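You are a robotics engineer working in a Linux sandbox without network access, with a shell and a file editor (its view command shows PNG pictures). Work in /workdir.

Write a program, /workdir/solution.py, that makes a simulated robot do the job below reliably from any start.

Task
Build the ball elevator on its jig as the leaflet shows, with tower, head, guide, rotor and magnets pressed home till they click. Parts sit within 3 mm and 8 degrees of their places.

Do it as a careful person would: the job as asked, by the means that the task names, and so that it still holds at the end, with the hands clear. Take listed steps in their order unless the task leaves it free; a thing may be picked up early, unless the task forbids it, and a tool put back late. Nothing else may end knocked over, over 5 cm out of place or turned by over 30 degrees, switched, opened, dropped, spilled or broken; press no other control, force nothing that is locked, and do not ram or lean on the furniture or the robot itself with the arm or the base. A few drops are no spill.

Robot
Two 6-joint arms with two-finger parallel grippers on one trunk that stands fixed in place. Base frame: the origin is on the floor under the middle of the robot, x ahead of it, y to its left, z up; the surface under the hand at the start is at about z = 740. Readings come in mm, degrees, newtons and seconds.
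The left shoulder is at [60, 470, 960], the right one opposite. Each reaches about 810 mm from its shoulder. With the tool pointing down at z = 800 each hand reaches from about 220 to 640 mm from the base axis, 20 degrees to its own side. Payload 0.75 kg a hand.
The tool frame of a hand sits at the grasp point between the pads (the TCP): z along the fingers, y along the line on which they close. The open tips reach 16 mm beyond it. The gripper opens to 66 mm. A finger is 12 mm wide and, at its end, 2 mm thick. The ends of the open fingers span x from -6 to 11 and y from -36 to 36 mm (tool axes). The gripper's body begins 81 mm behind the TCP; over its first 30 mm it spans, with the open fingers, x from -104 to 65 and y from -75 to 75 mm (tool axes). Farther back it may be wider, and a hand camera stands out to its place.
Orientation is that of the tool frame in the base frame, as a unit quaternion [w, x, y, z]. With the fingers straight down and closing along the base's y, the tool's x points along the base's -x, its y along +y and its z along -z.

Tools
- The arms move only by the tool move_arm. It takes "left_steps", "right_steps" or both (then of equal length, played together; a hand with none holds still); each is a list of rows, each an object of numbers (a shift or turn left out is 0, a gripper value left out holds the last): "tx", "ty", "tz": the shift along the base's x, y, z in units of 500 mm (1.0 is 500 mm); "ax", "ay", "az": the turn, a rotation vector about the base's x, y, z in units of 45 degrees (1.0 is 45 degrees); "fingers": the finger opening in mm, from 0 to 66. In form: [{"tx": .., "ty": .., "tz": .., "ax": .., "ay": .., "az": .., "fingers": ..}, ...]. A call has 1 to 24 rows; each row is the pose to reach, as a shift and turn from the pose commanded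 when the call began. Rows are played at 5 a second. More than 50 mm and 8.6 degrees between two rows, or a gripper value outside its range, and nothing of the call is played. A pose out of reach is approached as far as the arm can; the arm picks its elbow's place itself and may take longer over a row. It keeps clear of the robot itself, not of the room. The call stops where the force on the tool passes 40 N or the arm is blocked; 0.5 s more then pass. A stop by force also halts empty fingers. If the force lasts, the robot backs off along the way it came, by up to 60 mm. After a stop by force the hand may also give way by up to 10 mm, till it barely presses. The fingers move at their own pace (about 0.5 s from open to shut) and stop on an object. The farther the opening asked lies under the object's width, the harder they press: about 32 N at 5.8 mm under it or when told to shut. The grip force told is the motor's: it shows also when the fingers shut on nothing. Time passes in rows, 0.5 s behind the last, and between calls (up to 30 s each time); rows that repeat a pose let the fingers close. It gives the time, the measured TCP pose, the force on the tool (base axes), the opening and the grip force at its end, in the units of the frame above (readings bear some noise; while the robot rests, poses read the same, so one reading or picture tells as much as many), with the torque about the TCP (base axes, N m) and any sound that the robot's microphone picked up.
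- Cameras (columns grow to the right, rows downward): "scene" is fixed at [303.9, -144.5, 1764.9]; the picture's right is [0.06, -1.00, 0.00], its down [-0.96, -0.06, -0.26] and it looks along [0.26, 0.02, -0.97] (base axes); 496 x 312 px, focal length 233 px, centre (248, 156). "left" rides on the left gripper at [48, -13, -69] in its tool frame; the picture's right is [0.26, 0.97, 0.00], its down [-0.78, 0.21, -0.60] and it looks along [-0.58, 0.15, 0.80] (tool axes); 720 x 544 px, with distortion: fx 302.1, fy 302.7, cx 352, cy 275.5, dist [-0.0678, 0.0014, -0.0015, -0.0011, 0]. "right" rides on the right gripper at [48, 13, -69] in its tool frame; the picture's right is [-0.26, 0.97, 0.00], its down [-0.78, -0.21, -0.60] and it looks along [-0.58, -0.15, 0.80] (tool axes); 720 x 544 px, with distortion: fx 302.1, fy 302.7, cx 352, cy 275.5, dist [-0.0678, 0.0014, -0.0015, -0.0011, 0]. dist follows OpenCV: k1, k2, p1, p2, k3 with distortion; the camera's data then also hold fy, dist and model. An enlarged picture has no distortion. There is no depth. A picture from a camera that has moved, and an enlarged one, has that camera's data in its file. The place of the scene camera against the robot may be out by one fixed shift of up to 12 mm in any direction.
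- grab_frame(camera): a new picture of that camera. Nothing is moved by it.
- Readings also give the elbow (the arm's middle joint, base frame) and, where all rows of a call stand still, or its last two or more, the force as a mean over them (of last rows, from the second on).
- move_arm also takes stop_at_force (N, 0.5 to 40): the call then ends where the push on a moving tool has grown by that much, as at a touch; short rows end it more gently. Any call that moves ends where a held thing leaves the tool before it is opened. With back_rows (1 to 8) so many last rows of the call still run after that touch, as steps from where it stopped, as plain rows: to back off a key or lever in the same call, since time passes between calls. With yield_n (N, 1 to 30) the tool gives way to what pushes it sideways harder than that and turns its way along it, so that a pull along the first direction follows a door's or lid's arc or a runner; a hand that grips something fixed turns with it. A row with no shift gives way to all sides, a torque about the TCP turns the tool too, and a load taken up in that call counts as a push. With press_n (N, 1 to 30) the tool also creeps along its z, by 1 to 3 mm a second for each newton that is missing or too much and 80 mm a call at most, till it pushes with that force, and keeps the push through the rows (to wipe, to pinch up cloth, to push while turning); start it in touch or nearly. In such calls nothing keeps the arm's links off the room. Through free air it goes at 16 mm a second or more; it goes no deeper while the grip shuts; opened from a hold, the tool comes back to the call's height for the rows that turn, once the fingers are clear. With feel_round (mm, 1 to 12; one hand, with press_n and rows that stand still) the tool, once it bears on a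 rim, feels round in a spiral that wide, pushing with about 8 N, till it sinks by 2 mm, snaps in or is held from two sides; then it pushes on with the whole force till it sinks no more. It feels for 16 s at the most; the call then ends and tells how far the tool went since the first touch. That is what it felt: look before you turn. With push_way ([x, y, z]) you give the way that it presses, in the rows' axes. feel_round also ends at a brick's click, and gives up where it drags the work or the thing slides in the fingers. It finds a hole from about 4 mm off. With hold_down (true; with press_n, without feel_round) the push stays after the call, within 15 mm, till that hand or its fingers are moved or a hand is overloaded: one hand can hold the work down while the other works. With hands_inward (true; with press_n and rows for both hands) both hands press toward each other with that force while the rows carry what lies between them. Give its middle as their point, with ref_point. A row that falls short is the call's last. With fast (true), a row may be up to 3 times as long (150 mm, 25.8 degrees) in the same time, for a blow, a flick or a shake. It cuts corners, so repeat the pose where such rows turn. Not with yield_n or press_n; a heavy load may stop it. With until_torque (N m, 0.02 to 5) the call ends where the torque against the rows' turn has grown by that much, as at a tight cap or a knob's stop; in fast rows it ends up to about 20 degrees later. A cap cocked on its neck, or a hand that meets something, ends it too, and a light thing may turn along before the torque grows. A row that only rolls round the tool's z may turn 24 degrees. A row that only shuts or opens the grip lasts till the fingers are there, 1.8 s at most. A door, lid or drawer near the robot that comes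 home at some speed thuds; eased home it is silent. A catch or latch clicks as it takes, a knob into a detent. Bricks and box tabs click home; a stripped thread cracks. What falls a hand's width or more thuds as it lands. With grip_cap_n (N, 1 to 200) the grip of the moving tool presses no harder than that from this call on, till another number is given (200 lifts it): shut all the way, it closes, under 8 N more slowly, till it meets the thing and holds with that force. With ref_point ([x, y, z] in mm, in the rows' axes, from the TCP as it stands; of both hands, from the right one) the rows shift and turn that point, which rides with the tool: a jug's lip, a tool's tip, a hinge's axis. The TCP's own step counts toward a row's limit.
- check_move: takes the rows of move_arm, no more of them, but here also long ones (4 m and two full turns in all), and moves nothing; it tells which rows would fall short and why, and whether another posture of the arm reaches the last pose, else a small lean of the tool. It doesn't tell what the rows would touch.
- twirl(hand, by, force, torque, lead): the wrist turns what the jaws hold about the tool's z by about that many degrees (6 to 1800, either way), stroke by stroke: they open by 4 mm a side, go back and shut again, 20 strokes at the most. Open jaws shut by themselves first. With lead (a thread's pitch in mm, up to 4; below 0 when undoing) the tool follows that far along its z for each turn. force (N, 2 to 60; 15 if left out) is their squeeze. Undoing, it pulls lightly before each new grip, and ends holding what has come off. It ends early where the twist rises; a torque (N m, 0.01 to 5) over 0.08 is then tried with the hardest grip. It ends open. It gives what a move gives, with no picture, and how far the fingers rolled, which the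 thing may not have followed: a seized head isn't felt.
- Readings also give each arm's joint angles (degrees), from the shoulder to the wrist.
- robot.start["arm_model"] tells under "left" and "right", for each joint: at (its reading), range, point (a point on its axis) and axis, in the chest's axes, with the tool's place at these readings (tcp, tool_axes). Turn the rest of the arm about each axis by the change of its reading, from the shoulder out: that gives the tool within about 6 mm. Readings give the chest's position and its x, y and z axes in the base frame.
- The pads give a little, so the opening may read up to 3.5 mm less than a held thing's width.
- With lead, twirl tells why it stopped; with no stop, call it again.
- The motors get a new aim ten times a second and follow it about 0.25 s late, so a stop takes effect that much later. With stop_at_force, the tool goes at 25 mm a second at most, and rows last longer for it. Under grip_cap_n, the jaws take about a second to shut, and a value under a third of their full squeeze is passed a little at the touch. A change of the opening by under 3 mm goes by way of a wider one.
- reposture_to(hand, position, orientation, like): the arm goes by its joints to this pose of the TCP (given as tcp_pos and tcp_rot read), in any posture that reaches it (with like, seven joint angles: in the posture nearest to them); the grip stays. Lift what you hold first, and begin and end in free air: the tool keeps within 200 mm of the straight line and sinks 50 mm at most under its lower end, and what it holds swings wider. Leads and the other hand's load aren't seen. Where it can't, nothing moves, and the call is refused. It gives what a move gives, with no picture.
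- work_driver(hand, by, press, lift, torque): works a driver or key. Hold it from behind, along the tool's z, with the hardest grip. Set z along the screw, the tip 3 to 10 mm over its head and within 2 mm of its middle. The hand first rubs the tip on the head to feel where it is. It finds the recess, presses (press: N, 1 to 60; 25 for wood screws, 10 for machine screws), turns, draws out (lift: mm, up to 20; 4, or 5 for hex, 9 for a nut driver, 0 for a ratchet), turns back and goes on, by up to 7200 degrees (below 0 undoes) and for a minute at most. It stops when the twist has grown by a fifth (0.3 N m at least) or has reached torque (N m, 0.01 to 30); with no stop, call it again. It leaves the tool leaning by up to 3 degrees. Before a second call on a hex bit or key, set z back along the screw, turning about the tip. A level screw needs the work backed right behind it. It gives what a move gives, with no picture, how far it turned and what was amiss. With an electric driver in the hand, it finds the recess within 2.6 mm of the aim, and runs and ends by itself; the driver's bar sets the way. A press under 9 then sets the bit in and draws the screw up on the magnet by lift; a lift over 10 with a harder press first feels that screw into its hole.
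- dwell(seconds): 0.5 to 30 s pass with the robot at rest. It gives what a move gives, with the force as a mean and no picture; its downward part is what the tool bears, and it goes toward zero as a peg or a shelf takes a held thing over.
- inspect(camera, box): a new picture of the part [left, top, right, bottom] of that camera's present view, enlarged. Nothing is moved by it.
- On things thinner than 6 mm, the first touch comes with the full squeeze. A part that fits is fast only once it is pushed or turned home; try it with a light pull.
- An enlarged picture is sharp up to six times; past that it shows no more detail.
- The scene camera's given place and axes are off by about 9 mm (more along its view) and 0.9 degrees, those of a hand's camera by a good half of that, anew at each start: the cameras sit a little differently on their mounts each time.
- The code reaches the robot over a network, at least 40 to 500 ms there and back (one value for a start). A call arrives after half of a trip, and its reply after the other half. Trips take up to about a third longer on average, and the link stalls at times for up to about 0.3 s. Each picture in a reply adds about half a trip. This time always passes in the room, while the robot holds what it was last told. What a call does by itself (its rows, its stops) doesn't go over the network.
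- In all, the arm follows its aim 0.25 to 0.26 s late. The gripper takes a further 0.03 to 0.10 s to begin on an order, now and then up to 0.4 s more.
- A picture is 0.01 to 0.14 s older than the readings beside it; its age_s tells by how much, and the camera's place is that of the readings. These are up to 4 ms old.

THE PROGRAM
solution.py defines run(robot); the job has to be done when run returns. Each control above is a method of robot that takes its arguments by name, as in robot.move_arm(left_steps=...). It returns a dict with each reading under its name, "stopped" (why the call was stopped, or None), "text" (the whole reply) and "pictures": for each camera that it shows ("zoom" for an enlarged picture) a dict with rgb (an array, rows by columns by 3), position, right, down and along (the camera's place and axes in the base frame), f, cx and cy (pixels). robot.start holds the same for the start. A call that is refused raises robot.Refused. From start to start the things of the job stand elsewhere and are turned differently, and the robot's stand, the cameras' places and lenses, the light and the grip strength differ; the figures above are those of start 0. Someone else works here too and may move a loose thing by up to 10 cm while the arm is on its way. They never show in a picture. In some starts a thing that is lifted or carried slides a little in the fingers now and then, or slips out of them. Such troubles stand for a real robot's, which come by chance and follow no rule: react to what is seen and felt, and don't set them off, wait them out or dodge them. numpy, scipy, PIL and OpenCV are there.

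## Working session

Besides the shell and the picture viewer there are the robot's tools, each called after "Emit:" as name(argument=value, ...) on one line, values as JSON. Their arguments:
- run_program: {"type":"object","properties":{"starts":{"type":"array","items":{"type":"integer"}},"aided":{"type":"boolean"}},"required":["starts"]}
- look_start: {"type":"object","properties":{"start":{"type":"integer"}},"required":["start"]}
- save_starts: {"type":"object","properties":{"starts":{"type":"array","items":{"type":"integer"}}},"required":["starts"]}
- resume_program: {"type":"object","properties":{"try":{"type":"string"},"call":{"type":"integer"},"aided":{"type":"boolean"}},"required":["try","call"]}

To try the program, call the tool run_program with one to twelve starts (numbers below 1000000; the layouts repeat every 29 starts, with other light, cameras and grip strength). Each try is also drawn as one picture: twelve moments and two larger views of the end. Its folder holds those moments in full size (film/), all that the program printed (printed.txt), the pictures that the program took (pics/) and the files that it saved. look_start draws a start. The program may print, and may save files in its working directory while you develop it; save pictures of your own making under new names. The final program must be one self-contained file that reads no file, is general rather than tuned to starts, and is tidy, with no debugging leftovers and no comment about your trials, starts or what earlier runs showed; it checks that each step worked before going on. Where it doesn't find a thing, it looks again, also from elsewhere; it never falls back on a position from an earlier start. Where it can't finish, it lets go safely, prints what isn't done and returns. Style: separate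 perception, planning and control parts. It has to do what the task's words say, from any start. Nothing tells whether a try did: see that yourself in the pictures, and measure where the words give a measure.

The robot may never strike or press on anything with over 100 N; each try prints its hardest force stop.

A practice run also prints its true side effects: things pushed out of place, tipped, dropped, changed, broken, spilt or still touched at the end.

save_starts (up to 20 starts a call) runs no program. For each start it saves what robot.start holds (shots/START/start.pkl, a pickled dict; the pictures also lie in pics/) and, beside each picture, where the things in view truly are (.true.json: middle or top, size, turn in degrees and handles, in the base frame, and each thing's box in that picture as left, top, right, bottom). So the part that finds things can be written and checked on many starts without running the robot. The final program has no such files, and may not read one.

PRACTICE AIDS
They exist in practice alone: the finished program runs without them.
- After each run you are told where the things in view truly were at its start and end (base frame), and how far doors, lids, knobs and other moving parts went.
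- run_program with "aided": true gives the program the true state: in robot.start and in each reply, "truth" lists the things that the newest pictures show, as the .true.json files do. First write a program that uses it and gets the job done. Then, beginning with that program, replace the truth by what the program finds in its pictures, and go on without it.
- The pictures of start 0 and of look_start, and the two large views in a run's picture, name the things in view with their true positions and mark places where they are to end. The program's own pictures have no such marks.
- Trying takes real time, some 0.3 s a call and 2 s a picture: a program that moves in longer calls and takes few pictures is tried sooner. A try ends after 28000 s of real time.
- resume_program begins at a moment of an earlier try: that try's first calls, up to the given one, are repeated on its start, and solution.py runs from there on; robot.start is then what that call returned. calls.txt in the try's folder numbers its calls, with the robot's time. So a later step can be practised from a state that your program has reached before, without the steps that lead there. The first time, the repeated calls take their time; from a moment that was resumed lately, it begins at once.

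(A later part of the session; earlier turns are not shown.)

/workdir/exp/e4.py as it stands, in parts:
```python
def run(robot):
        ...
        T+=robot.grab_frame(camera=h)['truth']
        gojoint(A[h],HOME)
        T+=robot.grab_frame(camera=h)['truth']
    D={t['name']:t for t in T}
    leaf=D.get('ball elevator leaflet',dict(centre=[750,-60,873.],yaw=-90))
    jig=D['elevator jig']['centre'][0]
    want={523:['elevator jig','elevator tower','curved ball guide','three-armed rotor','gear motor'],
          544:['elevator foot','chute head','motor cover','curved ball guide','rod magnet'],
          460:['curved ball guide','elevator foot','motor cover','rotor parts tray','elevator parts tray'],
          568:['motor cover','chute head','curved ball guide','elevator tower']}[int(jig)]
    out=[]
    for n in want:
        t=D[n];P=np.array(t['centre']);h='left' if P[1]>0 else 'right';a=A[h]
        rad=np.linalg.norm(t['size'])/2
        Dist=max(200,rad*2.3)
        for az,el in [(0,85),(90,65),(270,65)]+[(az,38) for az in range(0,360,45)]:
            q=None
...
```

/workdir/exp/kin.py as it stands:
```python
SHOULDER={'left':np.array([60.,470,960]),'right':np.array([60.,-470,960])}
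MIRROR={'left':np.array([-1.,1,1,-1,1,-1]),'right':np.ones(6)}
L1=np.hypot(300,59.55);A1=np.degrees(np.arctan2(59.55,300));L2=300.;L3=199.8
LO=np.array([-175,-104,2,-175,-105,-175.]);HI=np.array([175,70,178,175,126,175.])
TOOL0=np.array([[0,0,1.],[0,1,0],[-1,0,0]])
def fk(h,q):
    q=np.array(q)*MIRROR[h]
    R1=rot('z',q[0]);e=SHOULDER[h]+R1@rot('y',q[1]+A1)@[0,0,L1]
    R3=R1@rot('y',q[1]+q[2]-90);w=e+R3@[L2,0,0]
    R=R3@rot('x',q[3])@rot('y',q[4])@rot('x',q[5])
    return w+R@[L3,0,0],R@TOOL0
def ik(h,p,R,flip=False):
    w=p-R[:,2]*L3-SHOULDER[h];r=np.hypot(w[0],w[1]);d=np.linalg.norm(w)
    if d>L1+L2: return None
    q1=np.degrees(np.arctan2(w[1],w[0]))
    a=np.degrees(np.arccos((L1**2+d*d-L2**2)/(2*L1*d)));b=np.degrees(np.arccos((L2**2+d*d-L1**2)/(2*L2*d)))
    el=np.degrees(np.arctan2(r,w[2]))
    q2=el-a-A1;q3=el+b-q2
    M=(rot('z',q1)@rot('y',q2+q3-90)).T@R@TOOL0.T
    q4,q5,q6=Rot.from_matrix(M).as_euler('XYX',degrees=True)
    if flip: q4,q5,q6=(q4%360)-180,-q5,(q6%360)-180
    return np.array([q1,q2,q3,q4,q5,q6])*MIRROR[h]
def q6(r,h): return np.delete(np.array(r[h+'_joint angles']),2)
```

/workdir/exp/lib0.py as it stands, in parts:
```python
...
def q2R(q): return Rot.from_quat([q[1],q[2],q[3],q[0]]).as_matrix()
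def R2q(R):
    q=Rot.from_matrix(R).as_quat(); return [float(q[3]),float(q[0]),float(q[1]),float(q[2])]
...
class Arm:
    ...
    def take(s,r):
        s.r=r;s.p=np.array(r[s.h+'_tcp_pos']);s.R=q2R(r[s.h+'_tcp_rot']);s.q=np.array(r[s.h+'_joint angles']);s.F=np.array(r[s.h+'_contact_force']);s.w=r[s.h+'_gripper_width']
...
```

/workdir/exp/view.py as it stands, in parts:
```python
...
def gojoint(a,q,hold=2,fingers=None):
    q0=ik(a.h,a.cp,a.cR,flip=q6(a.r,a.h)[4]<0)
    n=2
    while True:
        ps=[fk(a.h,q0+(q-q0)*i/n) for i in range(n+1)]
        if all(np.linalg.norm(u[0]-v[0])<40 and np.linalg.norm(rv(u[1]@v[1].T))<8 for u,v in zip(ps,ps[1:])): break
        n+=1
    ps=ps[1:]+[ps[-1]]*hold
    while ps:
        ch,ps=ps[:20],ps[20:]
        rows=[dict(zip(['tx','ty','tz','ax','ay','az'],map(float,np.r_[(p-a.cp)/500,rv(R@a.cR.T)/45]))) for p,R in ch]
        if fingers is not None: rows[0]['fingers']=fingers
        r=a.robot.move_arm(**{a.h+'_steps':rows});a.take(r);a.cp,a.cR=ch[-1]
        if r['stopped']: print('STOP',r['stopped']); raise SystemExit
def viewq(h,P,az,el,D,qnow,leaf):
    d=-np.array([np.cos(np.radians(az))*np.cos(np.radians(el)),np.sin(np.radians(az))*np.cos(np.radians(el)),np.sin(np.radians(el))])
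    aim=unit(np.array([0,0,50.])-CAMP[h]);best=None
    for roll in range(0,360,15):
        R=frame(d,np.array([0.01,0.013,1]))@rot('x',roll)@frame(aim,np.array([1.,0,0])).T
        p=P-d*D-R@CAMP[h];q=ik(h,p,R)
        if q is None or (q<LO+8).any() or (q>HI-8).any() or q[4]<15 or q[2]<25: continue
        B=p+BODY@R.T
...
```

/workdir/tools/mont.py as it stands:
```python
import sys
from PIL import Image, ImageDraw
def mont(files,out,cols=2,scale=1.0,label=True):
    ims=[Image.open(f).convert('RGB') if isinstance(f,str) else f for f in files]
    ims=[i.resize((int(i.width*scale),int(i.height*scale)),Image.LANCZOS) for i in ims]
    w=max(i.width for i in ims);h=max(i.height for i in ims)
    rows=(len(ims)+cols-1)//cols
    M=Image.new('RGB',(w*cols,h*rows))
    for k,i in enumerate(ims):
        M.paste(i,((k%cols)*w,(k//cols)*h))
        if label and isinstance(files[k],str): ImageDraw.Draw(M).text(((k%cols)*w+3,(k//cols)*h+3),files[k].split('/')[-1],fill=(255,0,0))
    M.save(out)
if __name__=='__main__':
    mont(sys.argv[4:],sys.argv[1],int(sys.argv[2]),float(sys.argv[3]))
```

Emit:
run_program(starts=[3,6,5,8], aided=true)

```text
start 3: the program ran to its end; ended at 70 s after 31 calls; force stops 0; side effects: none; picture: runs/008_start3/film.png
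truly, at the start (base frame, mm): elevator jig middle [523.0, 2.0, 747.0], turned -133.0 degrees; elevator foot middle [308.0, -53.0, 747.0], turned 71.0 degrees; motor cover middle [671.0, -326.0, 745.0], turned -99.0 degrees; gear motor middle [487.0, -237.0, 752.0], turned -30.0 degrees; elevator tower middle [389.0, -174.0, 780.0], turned 143.0 degrees; chute head middle [612.0, -185.0, 772.0], turned -109.0 degrees; curved ball guide middle [436.0, 196.0, 753.0], turned 7.0 degrees; three-armed rotor middle [327.0, 87.0, 751.0], turned 165.0 degrees; rod magnet middle [439.0, 254.0, 751.0], turned 170.0 degrees; rod magnet middle [363.0, 209.0, 751.0], turned -11.0 degrees; rotor parts tray middle [426.0, 258.0, 746.0], turned -90.0 degrees; elevator parts tray middle [435.0, -240.0, 749.0], turned -90.0 degrees
truly, at the end (base frame, mm): elevator jig middle [523.0, 2.0, 747.0], turned -133.0 degrees; elevator foot middle [308.0, -53.0, 747.0], turned 71.0 degrees; motor cover middle [671.0, -326.0, 745.0], turned -99.0 degrees; gear motor middle [487.0, -237.0, 752.0], turned -30.0 degrees; elevator tower middle [389.0, -174.0, 780.0], turned 143.0 degrees; chute head middle [612.0, -185.0, 772.0], turned -109.0 degrees; curved ball guide middle [436.0, 196.0, 753.0], turned 7.0 degrees; three-armed rotor middle [327.0, 87.0, 751.0], turned 165.0 degrees; rod magnet middle [439.0, 254.0, 751.0], turned 170.0 degrees; rod magnet middle [363.0, 209.0, 751.0], turned -11.0 degrees; rod magnet middle [624.0, 403.0, 747.0], turned -2.0 degrees; rotor parts tray middle [426.0, 258.0, 746.0], turned -90.0 degrees; ball elevator leaflet middle [821.0, -30.0, 873.0], turned -86.0 degrees; elevator parts tray middle [435.0, -240.0, 749.0], turned -90.0 degrees
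STOP stopped in row 10 (left hand): the arm was blocked; the commanded pose is now the measured one

start 6: the program ran to its end; ended at 339 s after 174 calls; force stops 0; side effects: none; picture: runs/008_start6/film.png
truly, at the start (base frame, mm): elevator jig middle [544.0, 32.0, 747.0], turned 2.0 degrees; elevator foot middle [461.0, -397.0, 747.0], turned 31.0 degrees; motor cover middle [445.0, -234.0, 749.0], turned 145.0 degrees; gear motor middle [478.0, -211.0, 752.0], turned -30.0 degrees; elevator tower middle [576.0, -102.0, 776.0], turned -111.0 degrees; chute head middle [351.0, -49.0, 772.0], turned 125.0 degrees; curved ball guide middle [308.0, 33.0, 753.0], turned -167.0 degrees; three-armed rotor middle [597.0, 365.0, 751.0], turned -92.0 degrees; rod magnet middle [417.0, 186.0, 751.0], turned -102.0 degrees; rod magnet middle [469.0, 234.0, 751.0], turned -107.0 degrees; rod magnet middle [535.0, 292.0, 751.0], turned -159.0 degrees; rotor parts tray middle [431.0, 251.0, 746.0], turned -93.0 degrees; elevator parts tray middle [427.0, -214.0, 749.0], turned -89.0 degrees
truly, at the end (base frame, mm): elevator jig middle [544.0, 32.0, 747.0], turned 2.0 degrees; elevator foot middle [461.0, -397.0, 747.0], turned 31.0 degrees; motor cover middle [445.0, -234.0, 749.0], turned 145.0 degrees; gear motor middle [478.0, -211.0, 752.0], turned -30.0 degrees; elevator tower middle [576.0, -102.0, 776.0], turned -111.0 degrees; chute head middle [351.0, -49.0, 772.0], turned 125.0 degrees; curved ball guide middle [308.0, 33.0, 753.0], turned -167.0 degrees; three-armed rotor middle [597.0, 365.0, 751.0], turned -92.0 degrees; rod magnet middle [417.0, 186.0, 751.0], turned -102.0 degrees; rod magnet middle [469.0, 234.0,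 751.0], turned -107.0 degrees; rod magnet middle [535.0, 292.0, 751.0], turned -159.0 degrees; rotor parts tray middle [431.0, 251.0, 746.0], turned -93.0 degrees; elevator parts tray middle [427.0, -214.0, 749.0], turned -89.0 degrees
53 leaf [750, -60, 873.0] 208.40970182418823 3.325129149

start 5: the program ran to its end; ended at 270 s after 157 calls; force stops 0; side effects: none; picture: runs/008_start5/film.png
truly, at the start (base frame, mm): elevator jig middle [460.0, 10.0, 747.0], turned -81.0 degrees; elevator foot middle [308.0, 31.0, 747.0], turned 117.0 degrees; motor cover middle [351.0, -56.0, 745.0], turned 175.0 degrees; gear motor middle [437.0, -237.0, 752.0], turned -30.0 degrees; elevator tower middle [232.0, -324.0, 776.0], turned -78.0 degrees; chute head middle [524.0, -263.0, 772.0], turned 40.0 degrees; curved ball guide middle [368.0, 367.0, 755.0], turned 26.0 degrees; three-armed rotor middle [328.0, 192.0, 755.0], turned -104.0 degrees; rod magnet middle [520.0, 500.0, 747.0], turned 29.0 degrees; rod magnet middle [591.0, 193.0, 747.0], turned 94.0 degrees; rod magnet middle [554.0, 422.0, 747.0], turned 113.0 degrees; rotor parts tray middle [351.0, 239.0, 746.0], turned -97.0 degrees; elevator parts tray middle [385.0, -240.0, 749.0], turned -90.0 degrees; ball elevator leaflet middle [754.0, -60.0, 873.0], turned -94.0 degrees
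truly, at the end (base frame, mm): elevator jig middle [460.0, 10.0, 747.0], turned -81.0 degrees; elevator foot middle [308.0, 31.0, 747.0], turned 117.0 degrees; motor cover middle [351.0, -56.0, 745.0], turned 175.0 degrees; gear motor middle [437.0, -237.0, 752.0], turned -30.0 degrees; elevator tower middle [232.0, -324.0, 776.0], turned -78.0 degrees; chute head middle [524.0, -263.0, 772.0], turned 40.0 degrees; curved ball guide middle [368.0, 367.0, 755.0], turned 26.0 degrees; three-armed rotor middle [328.0, 192.0, 755.0], turned -104.0 degrees; rod magnet middle [520.0, 500.0, 747.0], turned 29.0 degrees; rod magnet middle [591.0, 193.0, 747.0], turned 94.0 degrees; rod magnet middle [554.0, 422.0, 747.0], turned 113.0 degrees; elevator parts tray middle [385.0, -240.0, 749.0], turned -90.0 degrees; rotor parts tray middle [351.0, 239.0, 746.0], turned -97.0 degrees
STOP stopped in row 9 (right hand): the arm was blocked; the commanded pose is now the measured one

start 8: the program ran to its end; ended at 316 s after 142 calls; force stops 0; side effects: none; picture: runs/008_start8/film.png
truly, at the start (base frame, mm): elevator jig middle [568.0, -97.0, 747.0], turned -6.0 degrees; elevator foot middle [584.0, -261.0, 747.0], turned 83.0 degrees; motor cover middle [524.0, -416.0, 743.0], turned -173.0 degrees; gear motor middle [487.0, -287.0, 752.0], turned -30.0 degrees; elevator tower middle [289.0, -141.0, 776.0], turned -122.0 degrees; chute head middle [384.0, -264.0, 776.0], turned 179.0 degrees; curved ball guide middle [364.0, -143.0, 753.0], turned 179.0 degrees; three-armed rotor middle [334.0, -19.0, 751.0], turned 161.0 degrees; rod magnet middle [424.0, 123.0, 751.0], turned -16.0 degrees; rod magnet middle [574.0, 27.0, 747.0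], turned -120.0 degrees; rod magnet middle [353.0, 290.0, 751.0], turned -116.0 degrees; elevator parts tray middle [435.0, -290.0, 749.0], turned -90.0 degrees; rotor parts tray middle [389.0, 197.0, 746.0], turned -76.0 degrees
truly, at the end (base frame, mm): elevator jig middle [568.0, -97.0, 747.0], turned -6.0 degrees; elevator foot middle [584.0, -261.0, 747.0], turned 83.0 degrees; motor cover middle [524.0, -416.0, 743.0], turned -173.0 degrees; gear motor middle [487.0, -287.0, 752.0], turned -30.0 degrees; elevator tower middle [289.0, -141.0, 776.0], turned -122.0 degrees; chute head middle [384.0, -264.0, 776.0], turned 179.0 degrees; curved ball guide middle [364.0, -143.0, 753.0], turned 179.0 degrees; three-armed rotor middle [334.0, -19.0, 751.0], turned 161.0 degrees; rod magnet middle [424.0, 123.0, 751.0], turned -16.0 degrees; rod magnet middle [574.0, 27.0, 747.0], turned -120.0 degrees; rod magnet middle [353.0, 290.0, 751.0], turned -116.0 degrees; elevator parts tray middle [435.0, -290.0, 749.0], turned -90.0 degrees; rotor parts tray middle [389.0, 197.0, 746.0], turned -76.0 degrees
40 leaf [750, -60, 873.0] 181.8417785167694 2.739668409
```

```bash
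cd /workdir; cat tmp/ps.txt; ls runs
```

```text
USER       PID %CPU %MEM    VSZ   RSS TTY      STAT START   TIME COMMAND
002_start0
003_start0
004_start0
005_start0
007_start0
008_start3
008_start5
008_start6
008_start8
```

```bash
cd /workdir; tail -3 runs/008_start3/calls.txt runs/008_start5/calls.txt 2>&1 | tail -3; tail -n3 runs/008_start3/calls.txt; tail -n3 runs/008_start5/calls.txt; python3 - <<E
import sys,pickle; sys.path.insert(0,'tools')
from mont import *
mont([Image.open(f'runs/008_start{s}/film.png').crop((0,600,1280,1000)) for s in (3,5)],'tmp/a.png',1,1)
o=pickle.load(open('runs/008_start6/views.pkl','rb'))
print([(i,x[0][-5:]) for i,x in enumerate(o) if i==0 or x[0]!=o[i-1][0]])
mont([Image.fromarray(x[4]['rgb']) for x in o],'tmp/b.png',8,0.34)
E
```

```text
tail: option used in invalid context -- 3
29 63.6 s move_arm
30 66.6 s move_arm
31 69.9 s move_arm
155 267.4 s move_arm
156 267.5 s inspect
157 270.0 s move_arm
[(0, ' foot'), (11, ' head'), (22, 'cover'), (33, 'guide'), (42, 'agnet')]
```

View /workdir/tmp/a.png

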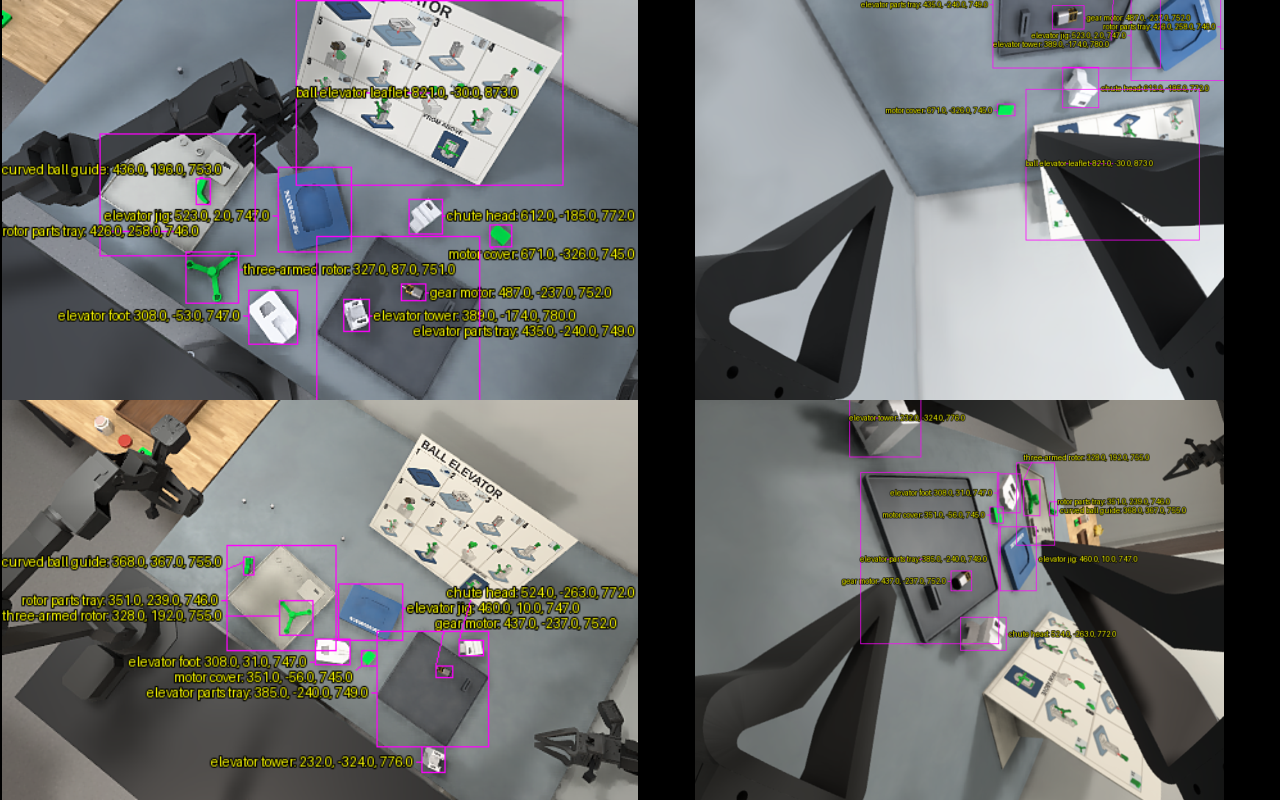

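View /workdir/tmp/b.png

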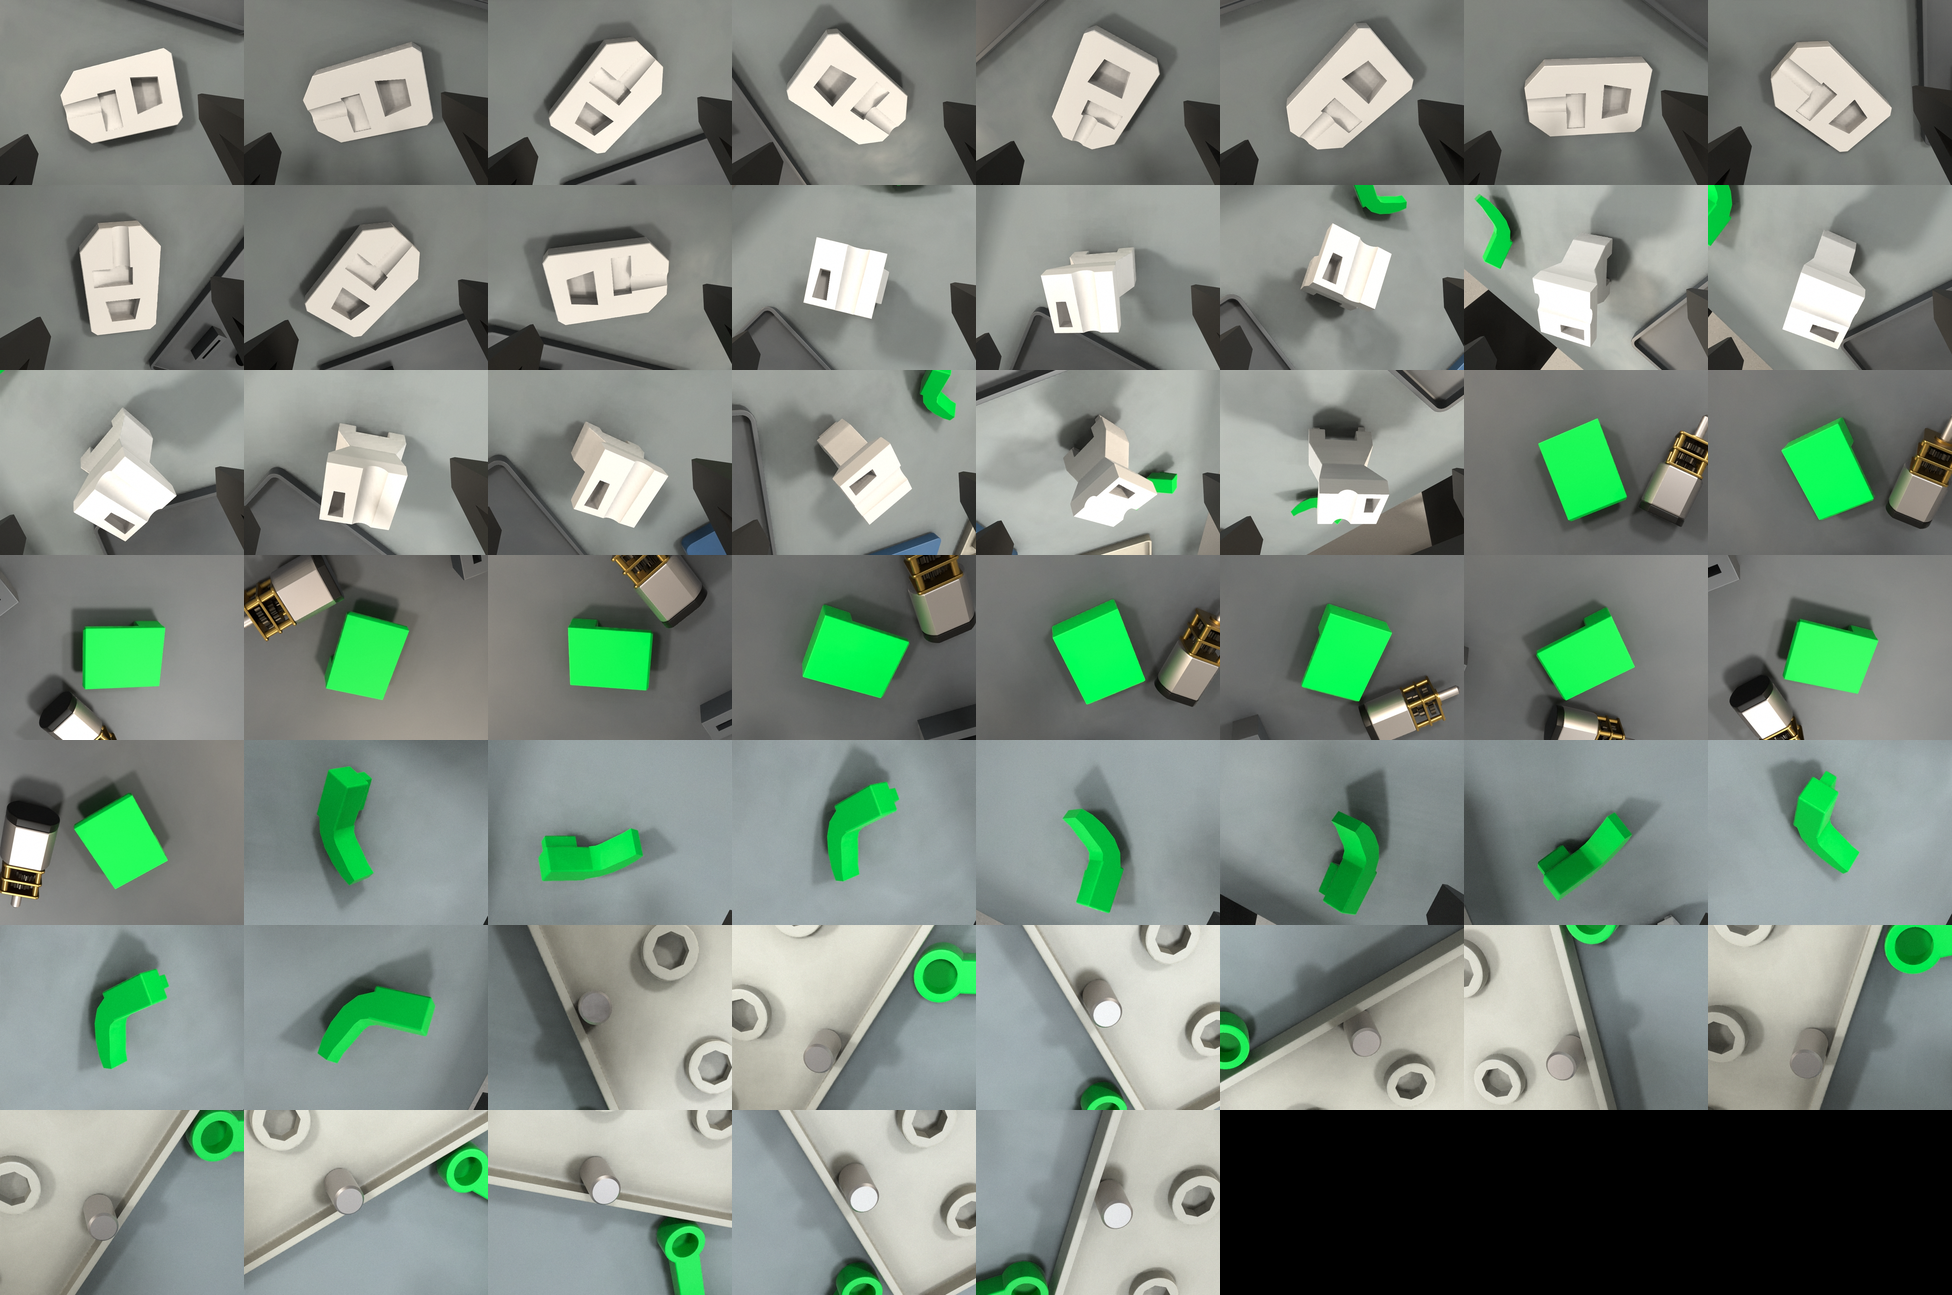

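```bash
cd /workdir; python3 - <<'E'
s=open('exp/view.py').read()
s=s.replace("""if r['stopped']: print('STOP',r['stopped']); raise SystemExit""","""if r['stopped']:
            print('STOP',r['stopped'][:50],'q0',q0.round(),'q',q.round(),'now',q6(r,a.h).round(),a.F,r[a.h+'_torque']);a.cp,a.cR=a.p,a.R
            p,R=fk(a.h,q);t=r['t']
            try:
                r=a.robot.reposture_to(hand=a.h,position=p.tolist(),orientation=R2q(R),like=np.insert(q,2,0).tolist());a.take(r);a.cp,a.cR=p,R
                print(' reposture',r['stopped'],r['t']-t,q6(r,a.h).round())
            except a.robot.Refused as e: print(' refused',e)
            return""")
open('exp/view.py','w').write(s)
s=open('exp/e4.py').read()
s=s.replace("460:['curved ball guide','elevator foot','motor cover',","539:['curved ball guide','motor cover','elevator tower','chute head'],464:['curved ball guide','three-armed rotor','elevator jig','gear motor'],460:['curved ball guide',")
open('exp/e4.py','w').write(s)
E
cat exp/lib0.py exp/kin.py exp/view.py exp/e4.py > solution.py
```

```text
(no output)
```

Emit:
run_program(starts=[3,5,11,15], aided=true)

```text
start 3: the program ran to its end; ended at 398 s after 203 calls; force stops 1, the hardest at 41 N; side effects: none; picture: runs/009_start3/film.png
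truly, at the start (base frame, mm): elevator jig middle [523.0, 2.0, 747.0], turned -133.0 degrees; elevator foot middle [308.0, -53.0, 747.0], turned 71.0 degrees; motor cover middle [671.0, -326.0, 745.0], turned -99.0 degrees; gear motor middle [487.0, -237.0, 752.0], turned -30.0 degrees; elevator tower middle [389.0, -174.0, 780.0], turned 143.0 degrees; chute head middle [612.0, -185.0, 772.0], turned -109.0 degrees; curved ball guide middle [436.0, 196.0, 753.0], turned 7.0 degrees; three-armed rotor middle [327.0, 87.0, 751.0], turned 165.0 degrees; rod magnet middle [439.0, 254.0, 751.0], turned 170.0 degrees; rod magnet middle [363.0, 209.0, 751.0], turned -11.0 degrees; rotor parts tray middle [426.0, 258.0, 746.0], turned -90.0 degrees; elevator parts tray middle [435.0, -240.0, 749.0], turned -90.0 degrees
truly, at the end (base frame, mm): elevator jig middle [523.0, 2.0, 747.0], turned -133.0 degrees; elevator foot middle [308.0, -53.0, 747.0], turned 71.0 degrees; motor cover middle [671.0, -326.0, 745.0], turned -99.0 degrees; gear motor middle [487.0, -237.0, 752.0], turned -30.0 degrees; elevator tower middle [389.0, -174.0, 780.0], turned 143.0 degrees; chute head middle [612.0, -185.0, 772.0], turned -109.0 degrees; curved ball guide middle [436.0, 196.0, 753.0], turned 7.0 degrees; three-armed rotor middle [324.0, 83.0, 751.0], turned 165.0 degrees; rod magnet middle [439.0, 254.0, 751.0], turned 170.0 degrees; rod magnet middle [363.0, 209.0, 751.0], turned -11.0 degrees; rod magnet middle [624.0, 403.0, 747.0], turned -2.0 degrees; rotor parts tray middle [426.0, 258.0, 746.0], turned -90.0 degrees; elevator parts tray middle [435.0, -240.0, 749.0], turned -90.0 degrees
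STOP stopped in row 10 (left hand): the arm was blocked q0 [ 36.  34.  42.  15.  74. -70.] q [ 36.  54.  42.  15.  74. -70.] now [ 36.  69.   4.  14.  94. -64.] [-6.8  4.3 -3.5] [0.07, 0.15, -0.07]
 reposture None 1.7000000000000028 [ 36.  71.   8.  14.  94. -65.]
STOP stopped in row 14 (left hand): the arm was blocked q0 [ 54.  49.  14. -13.  92.  40.] q [  5. -25. 110.   0.  70.   0.] now [ 40.  51.   2. -10. 108.  26.] [-3.6  3.  -3.4] [0.12, 0.15, -0.05]
 reposture None 3.1000000000000085 [ 28.  46.   2.  -7. 117.  14.]
STOP stopped in row 9 (left hand): the arm was blocked; q0 [ 27.  12.  83.  11.  74. -52.] q [ 27.  32.  83.  11.  74. -52.] now [ 29.  61.   2.  10. 127. -41.] [-3.2  1.5 -2.1] [0.14, 0.12, 0.01]
 reposture None 2.5 [ 28.  67.   2.  12. 124. -42.]
STOP stopped in row 9 (left hand): the arm was blocked; q0 [  22.   16.   78.   16.   74. -132.] q [  22.   36.   78.   16.   74. -132.] now [ 25.  68.   2.  12. 118. -80.] [ 9.6 -3.7  3.1] [-0.04, -0.16, 0.01]
 reposture None 2.4000000000000057 [  24.   71.    2.   14.  123. -114.]
STOP stopped in row 12 (left hand): the arm was blocked q0 [  24.   27.   20.   13.  114. -115.] q [ 32.  -8. 119.   9.  33. -32.] now [ 24.  71.   2.  26. 111. -49.] [-0.5  0.   0. ] [0.02, -0.03, 0.0]
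 reposture None 3.200000000000017 [ 28.  64.   2.  18. 108. -33.]
STOP stopped in row 8 (left hand): the arm was blocked; q0 [ 32.  -8. 119.   9.  33. -32.] q [ 32.  12. 119.   9.  33. -32.] now [ 28.  64.   3.  18. 108. -33.] [-5.9  3.1 -2.9] [0.12, 0.12, -0.05]
 reposture None 3.299999999999983 [ 29.  66.   2.  16. 105. -28.]
STOP stopped in row 9 (left hand): the arm was blocked; q0 [ 46.  25.  60. -12.  87. 124.] q [ 46.  45.  60. -12.  87. 124.] now [ 41.  71.   2.  -1. 107. 115.] [-0.3  0.3  0.4] [-0.07, -0.03, -0.03]
 reposture None 2.0999999999999943 [ 44.  71.   2.  -8. 121. 117.]
STOP stopped in row 5 (left hand): the force on the too q0 [ 46.   8.  90.  14.  67. -35.] q [ 46.  28.  90.  14.  67. -35.] now [ 51.  33. 107.  -3.  21. -19.] [0.9 0.6 7.1] [0.11, 0.46, -0.15]
 reposture None 1.8999999999999773 [ 46.  30.  91.  13.  67. -35.]
51 leaf [750, -60, 873.0] 205.14648294448853 3.535782025

start 5: the program ran to its end; ended at 159 s after 100 calls; force stops 0; side effects: none; picture: runs/009_start5/film.png
truly, at the start (base frame, mm): elevator jig middle [460.0, 10.0, 747.0], turned -81.0 degrees; elevator foot middle [308.0, 31.0, 747.0], turned 117.0 degrees; motor cover middle [351.0, -56.0, 745.0], turned 175.0 degrees; gear motor middle [437.0, -237.0, 752.0], turned -30.0 degrees; elevator tower middle [232.0, -324.0, 776.0], turned -78.0 degrees; chute head middle [524.0, -263.0, 772.0], turned 40.0 degrees; curved ball guide middle [368.0, 367.0, 755.0], turned 26.0 degrees; three-armed rotor middle [328.0, 192.0, 755.0], turned -104.0 degrees; rod magnet middle [520.0, 500.0, 747.0], turned 29.0 degrees; rod magnet middle [591.0, 193.0, 747.0], turned 94.0 degrees; rod magnet middle [554.0, 422.0, 747.0], turned 113.0 degrees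; rotor parts tray middle [351.0, 239.0, 746.0], turned -97.0 degrees; elevator parts tray middle [385.0, -240.0, 749.0], turned -90.0 degrees; ball elevator leaflet middle [754.0, -60.0, 873.0], turned -94.0 degrees
truly, at the end (base frame, mm): elevator jig middle [460.0, 10.0, 747.0], turned -81.0 degrees; elevator foot middle [308.0, 31.0, 747.0], turned 117.0 degrees; motor cover middle [351.0, -56.0, 745.0], turned 175.0 degrees; gear motor middle [437.0, -237.0, 752.0], turned -30.0 degrees; elevator tower middle [232.0, -324.0, 776.0], turned -78.0 degrees; chute head middle [524.0, -263.0, 772.0], turned 40.0 degrees; curved ball guide middle [368.0, 367.0, 755.0], turned 26.0 degrees; three-armed rotor middle [328.0, 192.0, 755.0], turned -104.0 degrees; rod magnet middle [520.0, 500.0, 747.0], turned 29.0 degrees; rod magnet middle [591.0, 193.0, 747.0], turned 94.0 degrees; rod magnet middle [554.0, 422.0, 747.0], turned 113.0 degrees; elevator parts tray middle [385.0, -240.0, 749.0], turned -90.0 degrees; rotor parts tray middle [351.0, 239.0, 746.0], turned -97.0 degrees
STOP stopped in row 9 (right hand): the arm was blocked q0 [  2. -19. 130.  38.  70.  13.] q [-20.  30.  96.  40. 102. -39.] now [-19.  28.  98.  41. 102. -37.] [ 5.  -1.3 -0.8] [0.11, 0.1, 0.07]
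 reposture None 0.9000000000000057 [-19.  30.  97.  40. 102. -38.]
31 leaf [754.0, -60.0, 873.0] 80.23410940170288 1.905436808

start 11: the program ran to its end; ended at 296 s after 158 calls; force stops 0; side effects: none; picture: runs/009_start11/film.png
truly, at the start (base frame, mm): elevator jig middle [539.0, -13.0, 747.0], turned -78.0 degrees; elevator foot middle [371.0, -214.0, 751.0], turned -101.0 degrees; motor cover middle [487.0, -356.0, 747.0], turned 90.0 degrees; gear motor middle [487.0, -237.0, 752.0], turned -31.0 degrees; elevator tower middle [335.0, -94.0, 776.0], turned -106.0 degrees; chute head middle [328.0, -20.0, 772.0], turned 36.0 degrees; curved ball guide middle [397.0, 323.0, 754.0], turned 149.0 degrees; three-armed rotor middle [368.0, 221.0, 755.0], turned -51.0 degrees; rod magnet middle [459.0, 97.0, 747.0], turned -3.0 degrees; rod magnet middle [514.0, 126.0, 745.0], turned -3.0 degrees; rod magnet middle [575.0, 171.0, 747.0], turned 59.0 degrees; rotor parts tray middle [432.0, 251.0, 746.0], turned -86.0 degrees; elevator parts tray middle [435.0, -240.0, 749.0], turned -90.0 degrees
truly, at the end (base frame, mm): elevator jig middle [539.0, -13.0, 747.0], turned -78.0 degrees; elevator foot middle [375.0, -228.0, 751.0], turned -98.0 degrees; motor cover middle [497.0, -373.0, 747.0], turned 94.0 degrees; gear motor middle [492.0, -248.0, 752.0], turned -27.0 degrees; elevator tower middle [342.0, -110.0, 754.0], turned -45.0 degrees; chute head middle [340.0, -8.0, 753.0], turned 31.0 degrees; curved ball guide middle [397.0, 323.0, 754.0], turned 149.0 degrees; three-armed rotor middle [368.0, 221.0, 755.0], turned -51.0 degrees; rod magnet middle [459.0, 97.0, 747.0], turned -3.0 degrees; rod magnet middle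 [514.0, 126.0, 745.0], turned -3.0 degrees; rod magnet middle [575.0, 171.0, 747.0], turned 59.0 degrees; elevator parts tray middle [443.0, -258.0, 749.0], turned -86.0 degrees; rotor parts tray middle [432.0, 251.0, 746.0], turned -86.0 degrees
44 leaf [750, -60, 873.0] 152.55730724334717 2.792491586

start 15: the program ran to its end; ended at 259 s after 151 calls; force stops 0; side effects: none; picture: runs/009_start15/film.png
truly, at the start (base frame, mm): elevator jig middle [464.0, 20.0, 747.0], turned -100.0 degrees; elevator foot middle [410.0, -288.0, 751.0], turned -109.0 degrees; motor cover middle [283.0, -120.0, 745.0], turned 83.0 degrees; gear motor middle [487.0, -237.0, 752.0], turned -31.0 degrees; elevator tower middle [480.0, -389.0, 776.0], turned -148.0 degrees; chute head middle [291.0, -23.0, 772.0], turned 119.0 degrees; curved ball guide middle [526.0, 203.0, 755.0], turned -94.0 degrees; three-armed rotor middle [366.0, 182.0, 755.0], turned 53.0 degrees; rod magnet middle [350.0, 54.0, 747.0], turned 17.0 degrees; rod magnet middle [718.0, 414.0, 747.0], turned -168.0 degrees; rotor parts tray middle [435.0, 230.0, 746.0], turned -90.0 degrees; elevator parts tray middle [435.0, -240.0, 749.0], turned -90.0 degrees
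truly, at the end (base frame, mm): elevator jig middle [464.0, 20.0, 747.0], turned -100.0 degrees; elevator foot middle [410.0, -288.0, 751.0], turned -109.0 degrees; motor cover middle [283.0, -120.0, 745.0], turned 83.0 degrees; gear motor middle [487.0, -237.0, 752.0], turned -31.0 degrees; elevator tower middle [480.0, -389.0, 776.0], turned -148.0 degrees; chute head middle [291.0, -23.0, 772.0], turned 119.0 degrees; curved ball guide middle [526.0, 203.0, 755.0], turned -94.0 degrees; three-armed rotor middle [390.0, 200.0, 755.0], turned 54.0 degrees; rod magnet middle [499.0, 455.0, 747.0], turned -131.0 degrees; rod magnet middle [718.0, 414.0, 747.0], turned -168.0 degrees; elevator parts tray middle [435.0, -240.0, 749.0], turned -90.0 degrees; rotor parts tray middle [435.0, 230.0, 746.0], turned -90.0 degrees
41 leaf [750, -60, 873.0] 137.2243103981018 2.688736867
```

```bash
cd /workdir; python3 - <<'E'
exec(open('exp/lib0.py').read())
for s in range(19):
    d=pickle.load(open(f'shots/{s}/start.pkl','rb'))
    o=[s,d['chest position'],np.abs(np.array(d['chest axes'])-np.eye(3)).max().round(3)]
    for h in('left','right'):
        m=d['arm_model'][h];P=np.array(m['point']);c=d['pictures'][h];R=np.array(m['tool_axes']).T;R=q2R(d[h+'_tcp_rot'])
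        o+=[P[1].round(),]
        if h=='left': o+=[m['axis'][0],np.array([np.linalg.norm(P[3]-P[1]),np.linalg.norm(P[5]-P[3]),np.linalg.norm(m['tcp']-P[5])]).round(1)]
        o+=[(R.T@(c['position']-d[h+'_tcp_pos'])).round(),(R.T@c['along']).round(2),c['f']]
        if h=='left': o+=[c['rgb'].shape[:2],c.get('model'),c.get('dist',[0])[0]]
    print(*o)
E
```

```text
0 [0.1, -0.1, 960.0] 0.0 [ 60. 470.   0.] [0.0, 0.0, -1.0] [305.8 299.9 199.7] [ 48. -12. -70.] [-0.58  0.15  0.8 ] 302.1 (544, 720) radial -0.0678 [  60. -470.    0.] [ 47.  13. -69.] [-0.58 -0.15  0.8 ] 302.1
1 [0.1, -0.0, 960.0] 0.0 [ 60. 470.   0.] [0.0, 0.0, -1.0] [305.9 299.9 199.7] [ 48. -13. -70.] [-0.58  0.15  0.8 ] 302.1 (544, 720) radial -0.0678 [  60. -470.    0.] [ 48.  13. -69.] [-0.58 -0.15  0.8 ] 302.1
2 [0.1, -0.0, 960.1] 0.0 [ 60. 470.   0.] [0.0, 0.0, -1.0] [305.9 300.  199.7] [ 48. -13. -70.] [-0.58  0.15  0.8 ] 302.1 (544, 720) radial -0.0678 [  60. -470.    0.] [ 48.  14. -69.] [-0.58 -0.15  0.8 ] 302.1
3 [-0.1, -0.1, 959.9] 0.0 [ 60. 470.   0.] [0.0, 0.0, -1.0] [305.9 300.  199.7] [ 48. -12. -70.] [-0.58  0.15  0.8 ] 302.1 (544, 720) radial -0.0678 [  60. -470.    0.] [ 48.  13. -69.] [-0.58 -0.15  0.8 ] 302.1
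4 [0.0, 0.1, 960.1] 0.0 [ 60. 470.   0.] [0.0, 0.0, -1.0] [305.9 300.  199.7] [ 48. -13. -70.] [-0.58  0.15  0.8 ] 302.1 (544, 720) radial -0.0678 [  60. -470.    0.] [ 47.  12. -69.] [-0.58 -0.15  0.8 ] 302.1
5 [-0.0, -0.1, 960.0] 0.0 [ 60. 470.   0.] [0.0, 0.0, -1.0] [305.9 300.  199.8] [ 49. -13. -69.] [-0.58  0.15  0.8 ] 302.1 (544, 720) radial -0.0678 [  60. -470.    0.] [ 48.  13. -69.] [-0.58 -0.15  0.8 ] 302.1
6 [-0.1, 0.0, 960.0] 0.0 [ 60. 470.   0.] [0.0, 0.0, -1.0] [305.8 300.  199.7] [ 48. -13. -70.] [-0.58  0.15  0.8 ] 302.1 (544, 720) radial -0.0678 [  60. -470.    0.] [ 48.  12. -69.] [-0.58 -0.15  0.8 ] 302.1
7 [0.0, -0.0, 960.0] 0.0 [ 60. 470.   0.] [0.0, 0.0, -1.0] [305.9 300.  199.7] [ 47. -13. -70.] [-0.58  0.15  0.8 ] 302.1 (544, 720) radial -0.0678 [  60. -470.    0.] [ 48.  12. -69.] [-0.58 -0.15  0.8 ] 302.1
8 [-0.0, -0.0, 960.0] 0.0 [ 60. 470.   0.] [0.0, 0.0, -1.0] [305.8 300.1 199.7] [ 48. -12. -70.] [-0.58  0.15  0.8 ] 302.1 (544, 720) radial -0.0678 [  60. -470.    0.] [ 47.  13. -69.] [-0.58 -0.15  0.8 ] 302.1
9 [0.1, 0.1, 960.0] 0.0 [ 60. 470.   0.] [0.0, 0.0, -1.0] [305.9 300.  199.7] [ 48. -13. -70.] [-0.58  0.15  0.8 ] 302.1 (544, 720) radial -0.0678 [  60. -470.    0.] [ 49.  12. -69.] [-0.58 -0.15  0.8 ] 302.1
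10 [0.0, -0.1, 960.1] 0.0 [ 60. 470.   0.] [0.0, 0.0, -1.0] [305.9 300.  199.7] [ 47. -12. -70.] [-0.58  0.15  0.8 ] 302.1 (544, 720) radial -0.0678 [  60. -470.    0.] [ 48.  12. -69.] [-0.58 -0.15  0.8 ] 302.1
11 [-0.2, -0.1, 960.1] 0.0 [ 60. 470.   0.] [0.0, 0.0, -1.0] [305.9 300.  199.7] [ 48. -13. -70.] [-0.58  0.16  0.8 ] 302.1 (544, 720) radial -0.0678 [  60. -470.    0.] [ 48.  12. -69.] [-0.58 -0.15  0.8 ] 302.1
12 [-0.1, 0.0, 960.0] 0.0 [ 60. 470.   0.] [0.0, 0.0, -1.0] [305.9 300.  199.7] [ 48. -13. -70.] [-0.58  0.15  0.8 ] 302.1 (544, 720) radial -0.0678 [  60. -470.    0.] [ 49.  13. -69.] [-0.58 -0.15  0.8 ] 302.1
13 [0.1, 0.0, 959.8] 0.0 [ 60. 470.   0.] [0.0, 0.0, -1.0] [305.9 300.  199.7] [ 48. -13. -70.] [-0.58  0.16  0.8 ] 302.1 (544, 720) radial -0.0678 [  60. -470.    0.] [ 48.  13. -69.] [-0.58 -0.15  0.8 ] 302.1
14 [0.0, -0.0, 959.9] 0.0 [ 60. 470.   0.] [0.0, 0.0, -1.0] [305.9 300.1 199.7] [ 44. -12. -65.] [-0.58  0.15  0.8 ] 302.1 (544, 720) radial -0.0678 [  60. -470.    0.] [ 49.  12. -68.] [-0.58 -0.15  0.8 ] 302.1
15 [-0.2, 0.1, 959.9] 0.0 [ 60. 470.   0.] [0.0, 0.0, -1.0] [305.9 300.  199.7] [ 47. -12. -70.] [-0.58  0.15  0.8 ] 302.1 (544, 720) radial -0.0678 [  60. -470.    0.] [ 47.  13. -69.] [-0.58 -0.15  0.8 ] 302.1
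16 [-0.1, 0.1, 959.9] 0.0 [ 60. 470.   0.] [0.0, 0.0, -1.0] [305.8 299.9 199.8] [ 48. -12. -70.] [-0.58  0.15  0.8 ] 302.1 (544, 720) radial -0.0678 [  60. -470.    0.] [ 48.  13. -69.] [-0.58 -0.15  0.8 ] 302.1
17 [-0.0, -0.1, 960.1] 0.0 [ 60. 470.   0.] [0.0, 0.0, -1.0] [305.9 300.  199.7] [ 48. -12. -70.] [-0.58  0.15  0.8 ] 302.1 (544, 720) radial -0.0678 [  60. -470.    0.] [ 47.  12. -69.] [-0.58 -0.15  0.8 ] 302.1
18 [0.1, 0.1, 960.3] 0.0 [ 60. 470.   0.] [0.0, 0.0, -1.0] [305.9 300.  199.7] [ 48. -12. -70.] [-0.58  0.15  0.8 ] 302.1 (544, 720) radial -0.0678 [  60. -470.    0.] [ 47.  13. -68.] [-0.58 -0.15  0.8 ] 302.1
```

```bash
cd /workdir
cat > tools/views.py <<'E'
import pickle,numpy as np,cv2
RUNS={6:'008_start6',8:'008_start8',3:'009_start3',5:'009_start5',11:'009_start11',15:'009_start15'}
def load(s,name):
    return [x for x in pickle.load(open(f'/workdir/runs/{RUNS[s]}/views.pkl','rb')) if name in x[0]]
def upright(c,size=480):
    a=np.degrees(np.arctan2(c['right'][2],-c['down'][2]))
    d=c['along']+c['right']*(360-c['cx'])/c['f']+c['down']*(272-c['cy'])/c['f']
    P=d*200+[0,0,5];u=c['cx']+c['f']*(P@c['right'])/(P@c['along'])-360;v=c['cy']+c['f']*(P@c['down'])/(P@c['along'])-272
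    M=cv2.getRotationMatrix2D((360,272),np.degrees(np.arctan2(u,-v)),1);M[:,2]+=[size/2-360,size/2-272]
    return cv2.warpAffine(c['rgb'],M,(size,size),flags=cv2.INTER_CUBIC)
E
python3 - <<E
import sys; sys.path.insert(0,'tools')
from mont import *; from views import *
o=load(8,'tower');print(len(o))
mont([Image.fromarray(upright(x[4],500)) for x in o+load(3,'tower')[:1]],'tmp/a.png',4,1)
E
```

```text
8
```

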